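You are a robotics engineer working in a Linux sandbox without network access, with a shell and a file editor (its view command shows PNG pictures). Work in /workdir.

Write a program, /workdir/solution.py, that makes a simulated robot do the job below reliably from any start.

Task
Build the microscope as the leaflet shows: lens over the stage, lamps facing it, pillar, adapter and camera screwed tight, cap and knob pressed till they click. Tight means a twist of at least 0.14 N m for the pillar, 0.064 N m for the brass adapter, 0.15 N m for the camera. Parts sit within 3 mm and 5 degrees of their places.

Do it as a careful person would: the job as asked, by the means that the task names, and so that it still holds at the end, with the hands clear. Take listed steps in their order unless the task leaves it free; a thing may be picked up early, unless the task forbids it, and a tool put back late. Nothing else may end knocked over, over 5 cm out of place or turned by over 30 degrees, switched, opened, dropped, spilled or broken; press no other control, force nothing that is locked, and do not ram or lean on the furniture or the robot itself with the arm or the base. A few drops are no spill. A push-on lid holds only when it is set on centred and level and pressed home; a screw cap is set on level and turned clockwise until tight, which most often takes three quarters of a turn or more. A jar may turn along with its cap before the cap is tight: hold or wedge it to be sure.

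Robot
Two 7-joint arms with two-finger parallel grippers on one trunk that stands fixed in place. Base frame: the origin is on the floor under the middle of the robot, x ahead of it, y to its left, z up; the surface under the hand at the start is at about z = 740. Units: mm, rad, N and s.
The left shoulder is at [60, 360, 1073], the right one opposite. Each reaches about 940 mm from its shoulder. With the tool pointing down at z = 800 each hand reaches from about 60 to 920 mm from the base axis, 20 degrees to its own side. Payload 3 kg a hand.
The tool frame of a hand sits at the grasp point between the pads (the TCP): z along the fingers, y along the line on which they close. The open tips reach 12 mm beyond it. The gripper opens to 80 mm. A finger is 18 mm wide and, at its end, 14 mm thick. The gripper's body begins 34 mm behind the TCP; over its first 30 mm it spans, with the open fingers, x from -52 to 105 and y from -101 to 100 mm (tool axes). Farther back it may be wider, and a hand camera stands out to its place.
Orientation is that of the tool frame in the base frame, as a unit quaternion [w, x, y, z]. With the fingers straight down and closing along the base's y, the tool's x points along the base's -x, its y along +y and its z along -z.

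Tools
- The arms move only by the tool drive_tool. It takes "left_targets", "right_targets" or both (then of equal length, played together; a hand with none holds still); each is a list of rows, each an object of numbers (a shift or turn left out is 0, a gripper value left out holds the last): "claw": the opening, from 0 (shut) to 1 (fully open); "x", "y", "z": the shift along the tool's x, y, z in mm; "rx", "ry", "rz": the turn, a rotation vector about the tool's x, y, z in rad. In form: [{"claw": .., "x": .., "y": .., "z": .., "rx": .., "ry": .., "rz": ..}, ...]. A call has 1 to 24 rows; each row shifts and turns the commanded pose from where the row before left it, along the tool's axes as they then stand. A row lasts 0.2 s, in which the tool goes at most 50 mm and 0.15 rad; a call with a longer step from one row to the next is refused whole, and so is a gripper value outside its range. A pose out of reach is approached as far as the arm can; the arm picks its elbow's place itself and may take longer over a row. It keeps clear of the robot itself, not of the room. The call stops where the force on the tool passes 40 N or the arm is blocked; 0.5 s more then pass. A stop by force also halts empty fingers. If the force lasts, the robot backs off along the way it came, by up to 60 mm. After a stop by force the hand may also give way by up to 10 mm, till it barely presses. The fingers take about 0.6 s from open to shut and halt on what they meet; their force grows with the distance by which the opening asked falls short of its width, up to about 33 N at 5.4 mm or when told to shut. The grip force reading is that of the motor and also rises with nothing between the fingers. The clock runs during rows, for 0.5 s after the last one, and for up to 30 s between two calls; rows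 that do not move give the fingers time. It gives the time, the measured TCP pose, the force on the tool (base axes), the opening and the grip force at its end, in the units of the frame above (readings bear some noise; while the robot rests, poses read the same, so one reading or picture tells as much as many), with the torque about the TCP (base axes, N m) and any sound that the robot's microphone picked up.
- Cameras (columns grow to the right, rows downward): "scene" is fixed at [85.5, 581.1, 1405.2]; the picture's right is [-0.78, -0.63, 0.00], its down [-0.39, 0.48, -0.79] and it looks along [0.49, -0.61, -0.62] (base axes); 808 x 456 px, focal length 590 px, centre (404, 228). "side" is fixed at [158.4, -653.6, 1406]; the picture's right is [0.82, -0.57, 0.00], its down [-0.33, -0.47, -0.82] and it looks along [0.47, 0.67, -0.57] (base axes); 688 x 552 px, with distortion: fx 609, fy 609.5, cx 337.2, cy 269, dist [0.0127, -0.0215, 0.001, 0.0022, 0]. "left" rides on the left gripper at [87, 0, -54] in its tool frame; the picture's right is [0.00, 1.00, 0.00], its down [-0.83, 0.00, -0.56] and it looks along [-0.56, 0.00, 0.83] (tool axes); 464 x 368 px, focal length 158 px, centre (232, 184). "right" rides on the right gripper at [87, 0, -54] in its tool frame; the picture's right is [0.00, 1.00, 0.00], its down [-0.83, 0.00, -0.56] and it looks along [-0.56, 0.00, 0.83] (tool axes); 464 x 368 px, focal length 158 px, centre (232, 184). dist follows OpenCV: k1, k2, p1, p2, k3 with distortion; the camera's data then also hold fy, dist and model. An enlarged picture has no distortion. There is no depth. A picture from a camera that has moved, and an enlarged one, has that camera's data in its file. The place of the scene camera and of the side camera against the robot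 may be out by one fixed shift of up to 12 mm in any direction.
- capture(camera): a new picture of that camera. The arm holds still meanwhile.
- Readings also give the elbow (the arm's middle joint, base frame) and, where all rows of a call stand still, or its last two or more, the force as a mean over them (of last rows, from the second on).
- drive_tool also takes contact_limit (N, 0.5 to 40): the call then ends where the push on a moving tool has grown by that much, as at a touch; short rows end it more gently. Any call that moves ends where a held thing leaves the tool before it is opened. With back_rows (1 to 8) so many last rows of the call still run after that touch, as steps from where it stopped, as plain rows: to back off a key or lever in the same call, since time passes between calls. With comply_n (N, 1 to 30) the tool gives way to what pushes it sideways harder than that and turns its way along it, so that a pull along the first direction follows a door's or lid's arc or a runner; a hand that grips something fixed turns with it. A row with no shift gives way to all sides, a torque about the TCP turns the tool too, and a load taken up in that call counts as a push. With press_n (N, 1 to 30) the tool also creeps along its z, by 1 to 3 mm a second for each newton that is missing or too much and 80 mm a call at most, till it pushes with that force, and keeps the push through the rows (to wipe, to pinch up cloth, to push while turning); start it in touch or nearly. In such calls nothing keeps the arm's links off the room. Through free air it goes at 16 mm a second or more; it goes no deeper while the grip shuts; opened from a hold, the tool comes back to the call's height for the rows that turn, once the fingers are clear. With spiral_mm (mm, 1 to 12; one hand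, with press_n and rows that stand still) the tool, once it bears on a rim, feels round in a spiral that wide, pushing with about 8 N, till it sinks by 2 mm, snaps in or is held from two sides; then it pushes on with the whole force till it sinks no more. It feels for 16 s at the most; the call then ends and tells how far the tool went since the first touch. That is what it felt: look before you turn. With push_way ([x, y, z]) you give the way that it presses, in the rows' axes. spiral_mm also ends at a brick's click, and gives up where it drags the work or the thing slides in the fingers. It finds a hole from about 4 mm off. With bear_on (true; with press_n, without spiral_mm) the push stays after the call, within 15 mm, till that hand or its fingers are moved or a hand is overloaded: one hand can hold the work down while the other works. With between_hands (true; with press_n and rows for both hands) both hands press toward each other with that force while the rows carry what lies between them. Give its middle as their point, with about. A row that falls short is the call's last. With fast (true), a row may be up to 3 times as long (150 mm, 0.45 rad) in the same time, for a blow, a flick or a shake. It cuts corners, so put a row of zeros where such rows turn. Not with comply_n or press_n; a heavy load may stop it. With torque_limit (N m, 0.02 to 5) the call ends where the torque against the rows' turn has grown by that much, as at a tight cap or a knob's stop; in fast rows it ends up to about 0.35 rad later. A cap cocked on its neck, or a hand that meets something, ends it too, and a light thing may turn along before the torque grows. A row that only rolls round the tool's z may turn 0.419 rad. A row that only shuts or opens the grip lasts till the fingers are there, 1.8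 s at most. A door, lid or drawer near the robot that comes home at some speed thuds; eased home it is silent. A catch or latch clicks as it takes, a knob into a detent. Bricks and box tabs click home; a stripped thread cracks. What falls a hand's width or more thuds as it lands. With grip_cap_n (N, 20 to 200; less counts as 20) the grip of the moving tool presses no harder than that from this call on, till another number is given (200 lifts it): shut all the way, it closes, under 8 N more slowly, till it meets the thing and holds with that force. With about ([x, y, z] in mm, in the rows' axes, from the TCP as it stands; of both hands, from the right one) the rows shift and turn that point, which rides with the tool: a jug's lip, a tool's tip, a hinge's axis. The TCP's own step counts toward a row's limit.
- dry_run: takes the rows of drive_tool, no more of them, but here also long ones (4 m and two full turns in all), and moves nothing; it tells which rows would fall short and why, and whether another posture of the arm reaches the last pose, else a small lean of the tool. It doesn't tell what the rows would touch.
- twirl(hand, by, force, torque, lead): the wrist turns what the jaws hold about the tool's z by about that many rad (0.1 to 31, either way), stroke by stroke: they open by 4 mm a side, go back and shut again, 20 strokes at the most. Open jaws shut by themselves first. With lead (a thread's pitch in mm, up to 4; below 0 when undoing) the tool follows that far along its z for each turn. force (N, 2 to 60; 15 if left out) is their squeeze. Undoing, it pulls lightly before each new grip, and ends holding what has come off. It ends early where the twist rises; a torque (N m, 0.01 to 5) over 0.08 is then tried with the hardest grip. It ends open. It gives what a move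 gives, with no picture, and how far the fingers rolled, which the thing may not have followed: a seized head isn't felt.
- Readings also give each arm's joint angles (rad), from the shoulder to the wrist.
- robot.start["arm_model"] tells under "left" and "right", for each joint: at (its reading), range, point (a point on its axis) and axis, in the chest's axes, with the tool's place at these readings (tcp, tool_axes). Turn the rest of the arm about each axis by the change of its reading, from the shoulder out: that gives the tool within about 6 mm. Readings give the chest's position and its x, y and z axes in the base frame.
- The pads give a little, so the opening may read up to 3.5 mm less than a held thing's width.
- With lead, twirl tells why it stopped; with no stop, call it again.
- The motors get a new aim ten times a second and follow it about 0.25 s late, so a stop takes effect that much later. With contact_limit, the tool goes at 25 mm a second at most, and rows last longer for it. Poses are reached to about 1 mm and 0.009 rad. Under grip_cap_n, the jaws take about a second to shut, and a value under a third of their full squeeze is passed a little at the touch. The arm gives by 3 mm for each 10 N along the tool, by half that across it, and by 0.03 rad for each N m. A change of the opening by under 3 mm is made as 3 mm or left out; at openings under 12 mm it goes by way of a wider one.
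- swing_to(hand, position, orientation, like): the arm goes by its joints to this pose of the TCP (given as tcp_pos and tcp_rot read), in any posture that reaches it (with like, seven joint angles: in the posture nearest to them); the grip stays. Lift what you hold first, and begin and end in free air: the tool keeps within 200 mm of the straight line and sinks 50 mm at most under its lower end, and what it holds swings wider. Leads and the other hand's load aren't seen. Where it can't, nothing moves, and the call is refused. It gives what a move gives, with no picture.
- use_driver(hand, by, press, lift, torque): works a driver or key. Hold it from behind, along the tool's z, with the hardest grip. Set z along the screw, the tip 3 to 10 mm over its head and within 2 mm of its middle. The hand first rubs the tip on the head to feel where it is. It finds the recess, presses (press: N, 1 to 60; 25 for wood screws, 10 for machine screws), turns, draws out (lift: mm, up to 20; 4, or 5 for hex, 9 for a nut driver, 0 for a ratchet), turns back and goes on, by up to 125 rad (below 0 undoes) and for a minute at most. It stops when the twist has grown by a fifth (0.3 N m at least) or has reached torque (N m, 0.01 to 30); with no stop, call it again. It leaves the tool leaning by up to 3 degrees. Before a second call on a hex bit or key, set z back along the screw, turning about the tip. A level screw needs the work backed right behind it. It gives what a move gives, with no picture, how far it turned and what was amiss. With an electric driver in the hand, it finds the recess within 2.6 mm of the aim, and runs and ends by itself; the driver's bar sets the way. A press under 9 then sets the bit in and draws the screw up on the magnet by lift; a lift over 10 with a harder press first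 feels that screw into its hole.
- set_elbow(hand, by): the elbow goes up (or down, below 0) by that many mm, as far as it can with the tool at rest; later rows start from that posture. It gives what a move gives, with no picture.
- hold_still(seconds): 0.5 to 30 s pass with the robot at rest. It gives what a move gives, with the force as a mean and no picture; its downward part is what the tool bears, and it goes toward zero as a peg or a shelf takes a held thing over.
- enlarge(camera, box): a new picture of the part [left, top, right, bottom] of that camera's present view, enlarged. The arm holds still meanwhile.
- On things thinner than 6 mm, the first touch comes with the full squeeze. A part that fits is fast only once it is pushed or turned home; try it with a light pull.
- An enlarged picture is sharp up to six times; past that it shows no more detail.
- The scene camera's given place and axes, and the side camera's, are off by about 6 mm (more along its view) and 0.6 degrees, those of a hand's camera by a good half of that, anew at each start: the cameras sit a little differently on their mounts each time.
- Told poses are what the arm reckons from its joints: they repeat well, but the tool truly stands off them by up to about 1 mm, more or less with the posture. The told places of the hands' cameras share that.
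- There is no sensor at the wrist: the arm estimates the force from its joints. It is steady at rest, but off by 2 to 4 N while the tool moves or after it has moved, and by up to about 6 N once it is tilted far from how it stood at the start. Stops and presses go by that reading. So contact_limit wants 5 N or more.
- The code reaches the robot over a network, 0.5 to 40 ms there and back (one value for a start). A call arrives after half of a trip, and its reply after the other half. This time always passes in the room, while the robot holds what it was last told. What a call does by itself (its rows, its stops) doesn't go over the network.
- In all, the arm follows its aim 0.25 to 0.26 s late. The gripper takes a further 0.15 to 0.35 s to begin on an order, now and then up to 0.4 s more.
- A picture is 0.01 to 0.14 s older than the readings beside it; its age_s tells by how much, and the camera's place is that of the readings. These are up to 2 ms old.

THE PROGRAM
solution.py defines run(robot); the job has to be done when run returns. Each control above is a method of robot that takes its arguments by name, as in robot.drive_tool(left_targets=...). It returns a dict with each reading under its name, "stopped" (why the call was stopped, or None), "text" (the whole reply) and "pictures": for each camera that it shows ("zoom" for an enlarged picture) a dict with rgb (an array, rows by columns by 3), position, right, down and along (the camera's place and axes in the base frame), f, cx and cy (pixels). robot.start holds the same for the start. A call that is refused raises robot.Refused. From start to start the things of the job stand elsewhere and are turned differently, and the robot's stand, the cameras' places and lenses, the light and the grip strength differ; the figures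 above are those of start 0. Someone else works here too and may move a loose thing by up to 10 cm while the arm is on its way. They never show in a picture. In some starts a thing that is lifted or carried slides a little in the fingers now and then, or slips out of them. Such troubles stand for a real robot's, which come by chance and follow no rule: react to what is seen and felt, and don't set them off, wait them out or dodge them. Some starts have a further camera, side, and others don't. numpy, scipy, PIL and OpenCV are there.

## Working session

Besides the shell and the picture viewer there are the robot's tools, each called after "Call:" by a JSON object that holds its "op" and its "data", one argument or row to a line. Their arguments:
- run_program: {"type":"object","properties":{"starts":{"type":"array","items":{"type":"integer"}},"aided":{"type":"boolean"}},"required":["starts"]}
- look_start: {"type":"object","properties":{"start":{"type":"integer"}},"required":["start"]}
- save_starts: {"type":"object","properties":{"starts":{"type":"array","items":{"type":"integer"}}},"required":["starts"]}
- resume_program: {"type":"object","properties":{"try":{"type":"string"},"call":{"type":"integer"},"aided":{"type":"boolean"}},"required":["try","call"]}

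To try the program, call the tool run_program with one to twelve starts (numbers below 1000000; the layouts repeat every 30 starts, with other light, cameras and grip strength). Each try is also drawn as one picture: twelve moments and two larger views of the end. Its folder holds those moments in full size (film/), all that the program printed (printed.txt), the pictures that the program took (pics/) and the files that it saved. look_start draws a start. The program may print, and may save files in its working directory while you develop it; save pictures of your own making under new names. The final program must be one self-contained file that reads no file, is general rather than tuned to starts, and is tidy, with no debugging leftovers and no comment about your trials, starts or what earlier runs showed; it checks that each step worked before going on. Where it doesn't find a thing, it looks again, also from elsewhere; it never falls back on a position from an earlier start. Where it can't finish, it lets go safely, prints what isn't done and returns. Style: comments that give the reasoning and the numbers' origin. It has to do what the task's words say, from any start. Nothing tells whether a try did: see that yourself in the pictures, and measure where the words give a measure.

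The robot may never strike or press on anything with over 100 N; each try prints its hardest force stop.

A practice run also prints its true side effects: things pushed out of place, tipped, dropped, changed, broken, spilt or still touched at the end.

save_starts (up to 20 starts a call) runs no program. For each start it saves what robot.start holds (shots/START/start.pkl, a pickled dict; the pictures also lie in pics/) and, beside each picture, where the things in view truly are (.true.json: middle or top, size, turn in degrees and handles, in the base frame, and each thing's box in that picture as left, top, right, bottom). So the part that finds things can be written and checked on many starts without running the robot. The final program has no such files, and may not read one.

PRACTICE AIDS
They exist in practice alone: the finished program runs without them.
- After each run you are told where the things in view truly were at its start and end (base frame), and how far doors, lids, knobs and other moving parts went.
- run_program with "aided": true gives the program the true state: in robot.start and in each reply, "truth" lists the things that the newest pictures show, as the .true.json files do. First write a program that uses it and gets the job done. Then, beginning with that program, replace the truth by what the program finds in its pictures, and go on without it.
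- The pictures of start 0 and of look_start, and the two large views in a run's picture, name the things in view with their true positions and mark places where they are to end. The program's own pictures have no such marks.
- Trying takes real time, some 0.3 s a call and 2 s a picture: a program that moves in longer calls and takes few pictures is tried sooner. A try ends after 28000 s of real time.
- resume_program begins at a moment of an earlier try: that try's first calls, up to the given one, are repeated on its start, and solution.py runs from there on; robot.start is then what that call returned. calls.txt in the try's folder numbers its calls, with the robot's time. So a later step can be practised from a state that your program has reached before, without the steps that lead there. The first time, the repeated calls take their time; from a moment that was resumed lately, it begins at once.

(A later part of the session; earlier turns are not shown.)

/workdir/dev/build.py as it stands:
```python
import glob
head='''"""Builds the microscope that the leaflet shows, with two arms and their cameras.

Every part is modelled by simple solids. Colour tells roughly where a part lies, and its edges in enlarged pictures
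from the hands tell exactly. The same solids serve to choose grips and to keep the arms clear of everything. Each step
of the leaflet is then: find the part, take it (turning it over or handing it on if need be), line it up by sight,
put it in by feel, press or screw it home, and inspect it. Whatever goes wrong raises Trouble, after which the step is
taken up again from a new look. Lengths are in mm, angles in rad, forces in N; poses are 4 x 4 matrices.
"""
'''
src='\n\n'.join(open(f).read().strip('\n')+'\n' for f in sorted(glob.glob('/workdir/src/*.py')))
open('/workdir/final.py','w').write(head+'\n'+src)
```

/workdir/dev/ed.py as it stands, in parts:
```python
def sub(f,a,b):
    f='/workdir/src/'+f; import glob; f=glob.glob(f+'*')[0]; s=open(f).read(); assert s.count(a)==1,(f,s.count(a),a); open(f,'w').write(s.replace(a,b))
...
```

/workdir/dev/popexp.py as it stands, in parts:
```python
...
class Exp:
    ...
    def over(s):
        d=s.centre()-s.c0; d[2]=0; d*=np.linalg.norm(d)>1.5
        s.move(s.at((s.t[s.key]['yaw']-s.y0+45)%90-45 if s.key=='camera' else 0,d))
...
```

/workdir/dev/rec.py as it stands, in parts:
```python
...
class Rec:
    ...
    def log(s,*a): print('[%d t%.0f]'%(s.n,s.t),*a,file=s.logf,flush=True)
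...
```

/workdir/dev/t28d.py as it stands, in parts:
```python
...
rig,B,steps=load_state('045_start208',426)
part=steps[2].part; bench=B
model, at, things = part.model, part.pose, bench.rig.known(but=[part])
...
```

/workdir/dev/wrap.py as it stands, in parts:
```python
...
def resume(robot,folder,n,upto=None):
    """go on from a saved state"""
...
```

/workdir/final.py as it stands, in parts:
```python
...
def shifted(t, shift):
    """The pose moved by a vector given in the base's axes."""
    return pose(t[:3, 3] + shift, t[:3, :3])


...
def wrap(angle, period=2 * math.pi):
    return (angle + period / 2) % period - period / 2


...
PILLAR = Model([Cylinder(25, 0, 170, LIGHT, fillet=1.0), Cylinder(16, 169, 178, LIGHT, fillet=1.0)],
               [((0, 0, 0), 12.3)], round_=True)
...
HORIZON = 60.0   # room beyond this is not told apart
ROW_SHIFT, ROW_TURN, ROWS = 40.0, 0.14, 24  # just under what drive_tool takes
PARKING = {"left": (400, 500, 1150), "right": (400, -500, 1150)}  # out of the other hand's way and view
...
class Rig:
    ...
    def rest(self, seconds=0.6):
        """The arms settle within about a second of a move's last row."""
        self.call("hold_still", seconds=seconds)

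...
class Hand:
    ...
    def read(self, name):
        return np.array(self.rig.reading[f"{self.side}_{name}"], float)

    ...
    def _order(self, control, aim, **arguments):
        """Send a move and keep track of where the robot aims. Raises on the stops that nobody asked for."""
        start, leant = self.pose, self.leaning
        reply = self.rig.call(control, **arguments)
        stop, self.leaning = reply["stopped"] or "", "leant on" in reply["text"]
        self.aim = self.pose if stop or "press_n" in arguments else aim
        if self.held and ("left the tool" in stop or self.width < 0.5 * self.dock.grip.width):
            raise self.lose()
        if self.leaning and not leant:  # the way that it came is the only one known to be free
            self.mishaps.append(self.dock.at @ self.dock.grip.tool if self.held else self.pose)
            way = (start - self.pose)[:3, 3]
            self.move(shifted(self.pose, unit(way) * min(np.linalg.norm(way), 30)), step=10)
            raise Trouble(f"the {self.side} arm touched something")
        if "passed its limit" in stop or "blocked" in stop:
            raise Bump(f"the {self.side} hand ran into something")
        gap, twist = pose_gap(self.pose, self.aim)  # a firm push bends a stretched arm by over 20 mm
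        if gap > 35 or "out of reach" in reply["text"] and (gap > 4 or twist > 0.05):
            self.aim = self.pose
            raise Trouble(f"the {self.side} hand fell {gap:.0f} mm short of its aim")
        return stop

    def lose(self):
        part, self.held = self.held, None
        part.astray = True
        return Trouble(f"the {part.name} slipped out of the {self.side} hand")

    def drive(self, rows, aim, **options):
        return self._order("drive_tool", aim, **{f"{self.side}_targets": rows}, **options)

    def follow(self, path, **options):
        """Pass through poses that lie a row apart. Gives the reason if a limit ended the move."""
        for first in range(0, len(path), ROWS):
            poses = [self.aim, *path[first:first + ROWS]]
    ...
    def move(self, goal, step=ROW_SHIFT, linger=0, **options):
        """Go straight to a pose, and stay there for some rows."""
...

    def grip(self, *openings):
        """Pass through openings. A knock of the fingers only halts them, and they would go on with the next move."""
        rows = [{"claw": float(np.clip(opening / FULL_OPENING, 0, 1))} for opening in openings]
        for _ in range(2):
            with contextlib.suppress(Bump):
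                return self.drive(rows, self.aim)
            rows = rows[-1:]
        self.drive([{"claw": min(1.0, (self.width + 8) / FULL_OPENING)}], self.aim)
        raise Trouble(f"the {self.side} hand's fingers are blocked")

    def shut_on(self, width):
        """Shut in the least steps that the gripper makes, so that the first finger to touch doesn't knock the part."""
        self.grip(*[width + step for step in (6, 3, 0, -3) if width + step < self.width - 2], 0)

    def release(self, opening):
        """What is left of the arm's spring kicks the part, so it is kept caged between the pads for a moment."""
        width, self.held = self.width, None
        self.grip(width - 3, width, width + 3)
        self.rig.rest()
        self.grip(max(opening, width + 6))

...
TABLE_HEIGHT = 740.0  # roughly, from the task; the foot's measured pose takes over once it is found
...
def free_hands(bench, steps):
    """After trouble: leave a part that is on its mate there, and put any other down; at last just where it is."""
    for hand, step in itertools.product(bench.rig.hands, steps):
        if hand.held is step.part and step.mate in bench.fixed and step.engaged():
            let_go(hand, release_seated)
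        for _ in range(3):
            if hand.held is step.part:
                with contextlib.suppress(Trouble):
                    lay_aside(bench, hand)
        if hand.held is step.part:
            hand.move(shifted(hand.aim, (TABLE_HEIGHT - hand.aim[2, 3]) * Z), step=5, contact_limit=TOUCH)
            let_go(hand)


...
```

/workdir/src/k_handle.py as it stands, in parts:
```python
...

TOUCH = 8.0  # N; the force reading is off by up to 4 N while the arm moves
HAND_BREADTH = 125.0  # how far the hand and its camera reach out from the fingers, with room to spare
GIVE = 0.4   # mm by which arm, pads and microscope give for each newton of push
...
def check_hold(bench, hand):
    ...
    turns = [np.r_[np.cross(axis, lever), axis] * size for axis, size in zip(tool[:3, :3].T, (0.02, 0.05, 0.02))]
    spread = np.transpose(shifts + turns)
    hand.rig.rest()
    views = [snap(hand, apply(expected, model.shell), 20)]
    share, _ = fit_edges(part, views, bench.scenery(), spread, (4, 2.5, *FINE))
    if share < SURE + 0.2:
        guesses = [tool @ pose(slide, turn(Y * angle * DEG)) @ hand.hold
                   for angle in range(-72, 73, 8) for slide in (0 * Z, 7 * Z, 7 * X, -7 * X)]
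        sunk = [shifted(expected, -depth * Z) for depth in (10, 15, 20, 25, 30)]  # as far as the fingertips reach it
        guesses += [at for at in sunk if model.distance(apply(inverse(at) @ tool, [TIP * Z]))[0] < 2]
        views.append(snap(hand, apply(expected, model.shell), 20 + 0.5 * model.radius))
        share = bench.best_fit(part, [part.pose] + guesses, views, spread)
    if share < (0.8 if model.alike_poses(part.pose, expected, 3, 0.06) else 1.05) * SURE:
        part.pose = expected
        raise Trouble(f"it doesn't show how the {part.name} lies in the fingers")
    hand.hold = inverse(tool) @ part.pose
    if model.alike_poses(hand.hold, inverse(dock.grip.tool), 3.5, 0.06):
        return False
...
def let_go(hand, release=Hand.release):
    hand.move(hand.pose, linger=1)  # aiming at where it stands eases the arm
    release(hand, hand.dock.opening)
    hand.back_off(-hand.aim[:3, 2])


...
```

```bash
cd /workdir; cp src_062/m_fetch.py src/m_fetch.py; python3 - <<'E'
exec(open('/workdir/dev/ed.py').read())
sub('k_','''        sunk = [shifted(expected, -depth * Z) for depth in (10, 15, 20, 25, 30)]  # as far as the fingertips reach it
''','''        sunk = [shifted(expected, -depth * Z) for depth in (10, 15, 20)]  # as far as the fingertips still reach it
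''')
sub('f_','''        if self.held and ("left the tool" in stop or self.width < 0.5 * self.dock.grip.width):
''','''        if self.held and ("left the tool" in stop or self.width < self.dock.grip.width - 6):  # the pads give 3.5 mm
''')
sub('f_','''    def lose(self):
        part, self.held = self.held, None
        part.astray = True
''','''    def lose(self):
        """A tall part may only have sunk and be caught by its top, where the next move would pull it over. So
        whatever is still between the fingers is set down, and they open and leave it the straight way."""
        part, self.held = self.held, None
        self.rig.rest()
        if self.width > 3:
            self.feel_down()
        part.pose = self.pose @ self.hold
        let_go(self)
        part.astray = True
''')
sub('f_','''    def grip(self, *openings):
''','''    def feel_down(self):
        self.move(shifted(self.aim, (TABLE_HEIGHT - self.aim[2, 3]) * Z), step=5, contact_limit=TOUCH)

    def grip(self, *openings):
''')
sub('o_','''            hand.move(shifted(hand.aim, (TABLE_HEIGHT - hand.aim[2, 3]) * Z), step=5, contact_limit=TOUCH)
''','''            hand.feel_down()
''')
sub('k_','''TOUCH = 8.0  # N; the force reading is off by up to 4 N while the arm moves
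''','')
sub('f_','''ROW_SHIFT, ROW_TURN, ROWS =''','''TOUCH = 8.0      # N; the force reading is off by up to 4 N while the arm moves
ROW_SHIFT, ROW_TURN, ROWS =''')
E
diff -r src_062 src; awk 'length>120' src/*.py; python3 dev/unused.py
cat > solution.py <<'E'
exec(open('/workdir/dev/wrap.py').read())
_lift=lift_clear; staged=[31,12]
def lift_clear(hand):
    """practice only: leave the pillar behind by so many mm at the lift"""
    if hand.held.model is PILLAR and staged:
        slide=staged.pop(0); part,hand.held=hand.held,None
        start=hand.aim; way=(hand.dock.loaded[0]-hand.dock.at@hand.dock.grip.tool)[:3,3]
        hand.release(33); hand.move(shifted(start,slide*Z)); hand.shut_on(25 if slide<20 else 16); hand.held=part
        S['R'].log('STAGED',slide,hand.width)
        hand.move(shifted(start,way),step=25)
    else: _lift(hand)
def run(robot): resume(robot,'056_start602',340,upto=6)
E
ls runs/056_start602/state_03*; sed -n '338,342p' runs/056_start602/calls.txt; grep -c REFUSED runs/056_start602/log.txt
```

```text
diff -r src_062/d_vision.py src/d_vision.py
114c114,115
<         shows &= self.inside(pixels, 4)
---
>         # Seen end on, a long edge shrinks to a few pixels, and would count as met wherever it touches another one.
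>         shows &= self.inside(pixels, 4) & (np.abs((tangents * unit(points - self.eye)).sum(1)) < math.cos(12 * DEG))
diff -r src_062/f_hand.py src/f_hand.py
7a8
> TOUCH = 8.0      # N; the force reading is off by up to 4 N while the arm moves
160c161
<         if self.held and ("left the tool" in stop or self.width < 0.5 * self.dock.grip.width):
---
>         if self.held and ("left the tool" in stop or self.width < self.dock.grip.width - 6):  # the pads give 3.5 mm
175a177,178
>         """A tall part may only have sunk and be caught by its top, where the next move would pull it over. So
>         whatever is still between the fingers is set down, and they open and leave it the straight way."""
176a180,184
>         self.rig.rest()
>         if self.width > 3:
>             self.feel_down()
>         part.pose = self.pose @ self.hold
>         let_go(self)
207a216,218
> 
>     def feel_down(self):
>         self.move(shifted(self.aim, (TABLE_HEIGHT - self.aim[2, 3]) * Z), step=5, contact_limit=TOUCH)
diff -r src_062/k_handle.py src/k_handle.py
5d4
< TOUCH = 8.0  # N; the force reading is off by up to 4 N while the arm moves
79a79,80
>         sunk = [shifted(expected, -depth * Z) for depth in (10, 15, 20)]  # as far as the fingertips still reach it
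>         guesses += [at for at in sunk if model.distance(apply(inverse(at) @ tool, [TIP * Z]))[0] < 2]
diff -r src_062/o_run.py src/o_run.py
173c173
<             hand.move(shifted(hand.aim, (TABLE_HEIGHT - hand.aim[2, 3]) * Z), step=5, contact_limit=TOUCH)
---
>             hand.feel_down()
unused run
unused local sweep layer
unused local edges eye
runs/056_start602/state_0340.pkl
338 463.3 s hold_still
339 463.3 s enlarge
340 463.3 s enlarge
341 465.0 s swing_to
342 466.2 s swing_to
0
```

Call:
{"op": "resume_program", "data": {
  "try": "056_start602",
  "call": 340
}}

```text
start 602: the program crashed; ended at 573 s after 82 calls; force stops 0; side effects: none; picture: runs/064_start602/film.png
truly, at the start (base frame, mm): stage disc middle [393.0, 225.0, 761.0], turned -90.0 degrees; lamp middle [332.0, 115.0, 754.0], turned -165.0 degrees; lamp middle [563.0, -176.0, 757.0], turned -11.0 degrees; height sleeve middle [676.0, 339.0, 775.0], turned 150.0 degrees; focus arm middle [504.0, 312.0, 765.0], turned 12.0 degrees; zoom lens middle [432.0, -57.0, 784.0], turned -101.0 degrees; dimmer knob middle [367.0, 301.0, 756.0], turned -161.0 degrees; pillar middle [593.0, 215.0, 837.0], turned -90.0 degrees; pillar cap middle [630.0, -231.0, 753.0], turned 15.0 degrees; brass adapter middle [642.0, -142.0, 766.0], turned -167.0 degrees; camera middle [540.0, -64.0, 771.0], turned -52.0 degrees; small flat plug middle [716.0, -284.0, 744.0], turned -90.0 degrees; white charging lead middle [617.0, -310.0, 742.0]; microscope leaflet middle [843.0, 71.0, 873.0], turned -92.0 degrees; wide plug middle [717.0, -336.0, 744.0], turned -90.0 degrees; microscope foot middle [508.0, 85.0, 764.0], turned -90.0 degrees
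truly, at the end (base frame, mm): stage disc middle [480.0, 85.0, 765.0], turned -140.0 degrees; lamp middle [480.0, 138.0, 796.0], turned -90.0 degrees; lamp middle [480.0, 33.0, 796.0], turned 90.0 degrees; height sleeve middle [676.0, 339.0, 775.0], turned 150.0 degrees; focus arm middle [504.0, 312.0, 765.0], turned 12.0 degrees; zoom lens middle [432.0, -57.0, 784.0], turned -101.0 degrees; dimmer knob middle [432.0, 139.0, 775.0], turned 7.0 degrees; pillar middle [570.0, 85.0, 863.0], turned -11.0 degrees; pillar cap middle [630.0, -231.0, 753.0], turned 15.0 degrees; brass adapter middle [642.0, -142.0, 766.0], turned -167.0 degrees; camera middle [540.0, -64.0, 771.0], turned -52.0 degrees; microscope foot middle [508.0, 85.0, 764.0], turned -90.0 degrees; microscope work board middle [493.0, 85.0, 751.0], turned -90.0 degrees; microscope leaflet middle [843.0, 71.0, 873.0], turned -92.0 degrees
Traceback (most recent call last):
  File "solution.py", line 12, in run
    def run(robot): resume(robot,'056_start602',340,upto=6)
                    ~~~~~~^^^^^^^^^^^^^^^^^^^^^^^^^^^^^^^^^
  File "<string>", line 119, in resume
  File "<string>", line 63, in true_rel
KeyError: 'truth'
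```

```bash
cd /workdir; cut -c1-200 runs/064_start602/log.txt | head -50
```

```text
[0 t0] ===== pillar cpu0
[7 t470] locate pillar [592.7 215.6 837.3] t0 -> 
[7 t470] take pillar [592.7 215.6 837.3] t0 l tilt0 z156 lean0 yaw0 o14 c0.0
[11 t480]    ~ glance pillar [ 0.4 -0.4  0.1] [ 0.1 -0.   0. ] 0.90
[19 t493] STAGED 31 15.1
[22 t497]    ! l [593.9 214.7 935.5] F [ 1. -1.  2.] w15.1 stopped in row 3 (left hand): the force on the tool changed by as much 
[27 t504] Trouble: the pillar slipped out of the left hand.
[27 t504] ===== pillar cpu2
[27 t504] survey l
[33 t512]    ~ refit foot [0.2 0.  0.4] [-0.   0.   0.2] 0.85
[33 t512] search_around pillar [594.2 214.8 868.2] t0
[48 t532] locate pillar [593.5 214.6 837.4] t0 -> 
[48 t532] take pillar [593.5 214.6 837.4] t0 l tilt0 z156 lean0 yaw0 o14 c0.0
[52 t539]    ~ glance pillar [ 0.1  0.2 -0. ] [ 0. -0. -0.] 0.87
[60 t552] STAGED 12 24.8
[64 t554]    ~ check_hold pillar [  0.7  -0.3 -10.7] [-0.  -0.3  1.2] 0.78
[64 t554] insert l pillar [593.6 214.7 857.4] t0
[68 t559]    ~ check_hold pillar [-0.2  0.4 -0.4] [0.  0.2 0. ] 0.83
[72 t565]    ~ check_hold pillar [0.5 0.5 0.3] [ 0.1 -0.1 -0.2] 0.85
[73 t565]    ~ refit foot [0.6 0.1 0. ] [ 0. -0. -0.] 0.91
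[75 t567]    ! l [570.2  84.7 942.5] F [ 1. -2. -2.] w24.8 stopped in row 6 (left hand): the force on the tool changed by as much 
[75 t567] lower l pillar [570.8  85.4 864.3] t0 6.00 -> 1.00
[81 t573] Traceback (most recent call last):
  File "<string>", line 112, in resume
  File "/workdir/src/o_run.py", line 182, in persist
    work(attempt)
    ~~~~^^^^^^^^^
  File "<string>", line 76, in build_in
  File "/workdir/src/o_run.py", line 133, in build_in
    hand = fit_part(bench, step)
  File "/workdir/src/o_run.py", line 109, in fit_part
    screw(bench, hand, step)
    ~~~~~^^^^^^^^^^^^^^^^^^^
  File "<string>", line 69, in screw
  File "<string>", line 63, in true_rel
KeyError: 'truth'
```

Call:
{"op": "resume_program", "data": {
  "try": "056_start602",
  "call": 340,
  "aided": true
}}

```text
start 602: the program ran to its end; ended at 916 s after 313 calls; force stops 0; side effects: none; picture: runs/065_start602/film.png
truly, at the start (base frame, mm): stage disc middle [393.0, 225.0, 761.0], turned -90.0 degrees; lamp middle [332.0, 115.0, 754.0], turned -165.0 degrees; lamp middle [563.0, -176.0, 757.0], turned -11.0 degrees; height sleeve middle [676.0, 339.0, 775.0], turned 150.0 degrees; focus arm middle [504.0, 312.0, 765.0], turned 12.0 degrees; zoom lens middle [432.0, -57.0, 784.0], turned -101.0 degrees; dimmer knob middle [367.0, 301.0, 756.0], turned -161.0 degrees; pillar middle [593.0, 215.0, 837.0], turned -90.0 degrees; pillar cap middle [630.0, -231.0, 753.0], turned 15.0 degrees; brass adapter middle [642.0, -142.0, 766.0], turned -167.0 degrees; camera middle [540.0, -64.0, 771.0], turned -52.0 degrees; small flat plug middle [716.0, -284.0, 744.0], turned -90.0 degrees; white charging lead middle [617.0, -310.0, 742.0]; microscope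 leaflet middle [843.0, 71.0, 873.0], turned -92.0 degrees; wide plug middle [717.0, -336.0, 744.0], turned -90.0 degrees; microscope foot middle [508.0, 85.0, 764.0], turned -90.0 degrees
truly, at the end (base frame, mm): stage disc middle [479.0, 85.0, 765.0], turned -141.0 degrees; lamp middle [480.0, 137.0, 796.0], turned -90.0 degrees; lamp middle [480.0, 33.0, 796.0], turned 90.0 degrees; height sleeve middle [570.0, 84.0, 803.0], turned 132.0 degrees; focus arm middle [504.0, 311.0, 765.0], turned 12.0 degrees; zoom lens middle [432.0, -57.0, 784.0], turned -101.0 degrees; dimmer knob middle [432.0, 139.0, 775.0], turned 6.0 degrees; pillar middle [570.0, 84.0, 857.0], turned -15.0 degrees; pillar cap middle [630.0, -232.0, 753.0], turned 15.0 degrees; brass adapter middle [642.0, -142.0, 766.0], turned -167.0 degrees; camera middle [540.0, -64.0, 771.0], turned -52.0 degrees
```

```bash
cd /workdir; grep -v "push\|  ! " runs/065_start602/log.txt | cut -c1-170 | head -60; grep "  ! " runs/065_start602/log.txt | cut -c1-130 | tail -22;  grep "TRUE" runs/056_start602/log.txt; awk 'length>120' src/*.py; python3 dev/build.py; cp final.py solution.py; cp -r src src_066; wc -l solution.py
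```

```text
[0 t0] ===== pillar cpu0
[7 t470] locate pillar [592.8 215.7 837.4] t0 -> 
[7 t470] take pillar [592.8 215.7 837.4] t0 l tilt0 z156 lean0 yaw-2 o14 c0.0
[11 t480]    ~ glance pillar [ 0.4 -0.5  0.1] [ 0.1 -0.   0. ] 0.90
[19 t493] STAGED 31 15.1
[27 t504] Trouble: the pillar slipped out of the left hand.
[27 t504] ===== pillar cpu2
[27 t504] survey l
[33 t512]    ~ refit foot [ 0.3 -0.2  0.4] [-0.   0.   0.2] 0.85
[33 t512] search_around pillar [594.2 215.3 868.9] t0
[48 t532] locate pillar [592.6 215.8 837.4] t0 -> 
[48 t532] take pillar [592.6 215.8 837.4] t0 l tilt0 z156 lean0 yaw-5 o14 c0.0
[52 t539]    ~ glance pillar [ 0.2  0.4 -0.1] [ 0.  -0.1 -0. ] 0.90
[60 t551] STAGED 12 24.6
[64 t553]    ~ check_hold pillar [  0.8  -0.1 -12.3] [-0.3 -0.1 -0. ] 0.77
[64 t553] insert l pillar [593.5 215.9 857.2] t0
[68 t558]    ~ check_hold pillar [-0.4 -0.  -0.4] [0.1 0.2 0.5] 0.84
[72 t562]    ~ check_hold pillar [0.4 0.4 0.7] [ 0.2 -0.2  0. ] 0.89
[73 t562]    ~ refit foot [0.3 0.1 0. ] [ 0. -0.  0.] 0.90
[75 t565] lower l pillar [570.3  85.5 863.8] t0 6.00 -> 1.00
[77 t565] TRUE before pillar pil 75 ada -66 cam 115 foot -90.0
[77 t565] screw l pillar [570.3  85.5 863.8] t0
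[251 t834] TRUE after  pillar pil 75 ada -66 cam 115 foot -90.0
[264 t848]    ~ refit foot [-0.3 -0.8  0.3] [ 0.   0.  -0.1] 0.81
[264 t848] The pillar is 0.3 mm aside, 0.1 mm above and 0.1 degrees off its seat.
[264 t848] ===== sleeve cpu10
[270 t857] locate sleeve [675.4 339.2 775.5] t0 -> 
[270 t857] take sleeve [675.4 339.2 775.5] t0 l tilt-75 z61 lean75 yaw63 o14 c0.1
[275 t868]    ~ glance sleeve [ 0.3 -0.5 -0.1] [0.1 0.2 0. ] 0.85
[282 t877]    ~ check_hold sleeve [ 0.5 -1.   0.9] [-0.2  0.1 -0. ] 0.89
[282 t877] insert l sleeve [675.1 338.2 819.2] t0
[286 t882]    ~ check_hold sleeve [-0.2  0.9 -0.7] [ 0.1  0.2 -0.1] 0.87
[289 t884]    ~ check_hold sleeve [-0.3  0.  -0. ] [ 0.   0.  -0.1] 0.87
[290 t884]    ~ refit pillar [0. 0. 0.] [0. 0. 0.] 0.09
[293 t896] lower l sleeve [569.7  83.3 803.3] t0 0.00 -> 1.00
[308 t913]    ~ refit pillar [-0.   0.2 -0.1] [-0. -0. -0.] 0.82
[308 t913] The sleeve is 0.3 mm aside, -0.5 mm above and 0.1 degrees off its seat.
[313 t916] TRUE end pil nan ada -66 cam 115 foot None
[313 t916] end
[22 t497]    ! l [593.5 215.2 935.2] F [ 1. -2.  2.] w15.1 stopped in row 3 (left hand): the force on the tool changed by as much 
[75 t565]    ! l [569.7  84.1 942.4] F [-0. -1. -0.] w24.5 stopped in row 6 (left hand): the force on the tool changed by as much 
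[214 t790]    ! l [568.4  84.4 942.9] F [ 1. -0.  1.] w24.3 stopped in row 12 (left hand): the torque grew by the amount asked; th
[223 t802]    ! l [570.1  84.3 936.8] F [ 1. -1.  1.] w24.4 stopped in row 2 (left hand): the torque grew by the amount asked; the
[226 t804]    ! l [570.1  84.2 936.8] F [ 0. -2.  2.] w24.4 stopped in row 2 (left hand): the torque grew by the amount asked; the
[239 t823]    ! l [570.   84.3 935.8] F [ 1. -1.  1.] w24.4 stopped in row 3 (left hand): the torque grew by the amount asked; the
[244 t829]    ! l [570.7  84.7 933.8] F [ 1. -2.  2.] w24.4 stopped in row 4 (left hand): the torque grew by the amount asked; the
[293 t896]    ! l [573.6  87.1 829.8] F [ 6. -5.  4.] w35.5 stopped in row 24 (left hand): the force on the tool changed by as muc
[370 t499] TRUE before pillar pil 69 ada -66 cam 115 foot -90.0
[546 t764] TRUE after  pillar pil 69 ada -66 cam 115 foot -90.0
[839 t1139] TRUE before adapter pil 69 ada -26 cam 72 foot -90.0
[1061 t1435] TRUE after  adapter pil 70 ada -24 cam -149 foot -90.0
[1119 t1504] TRUE before camera pil 70 ada -23 cam -52 foot -90.0
[1336 t1797] TRUE after  camera pil 72 ada -24 cam -54 foot -90.0
[1427 t1912] TRUE before again pil 72 ada -25 cam -53 foot -90.0
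[1445 t1936] TRUE after  again pil 69 ada -24 cam -54 foot -90.0
[1568 t2088] TRUE end pil nan ada -24 cam -54 foot None
2685 solution.py
```

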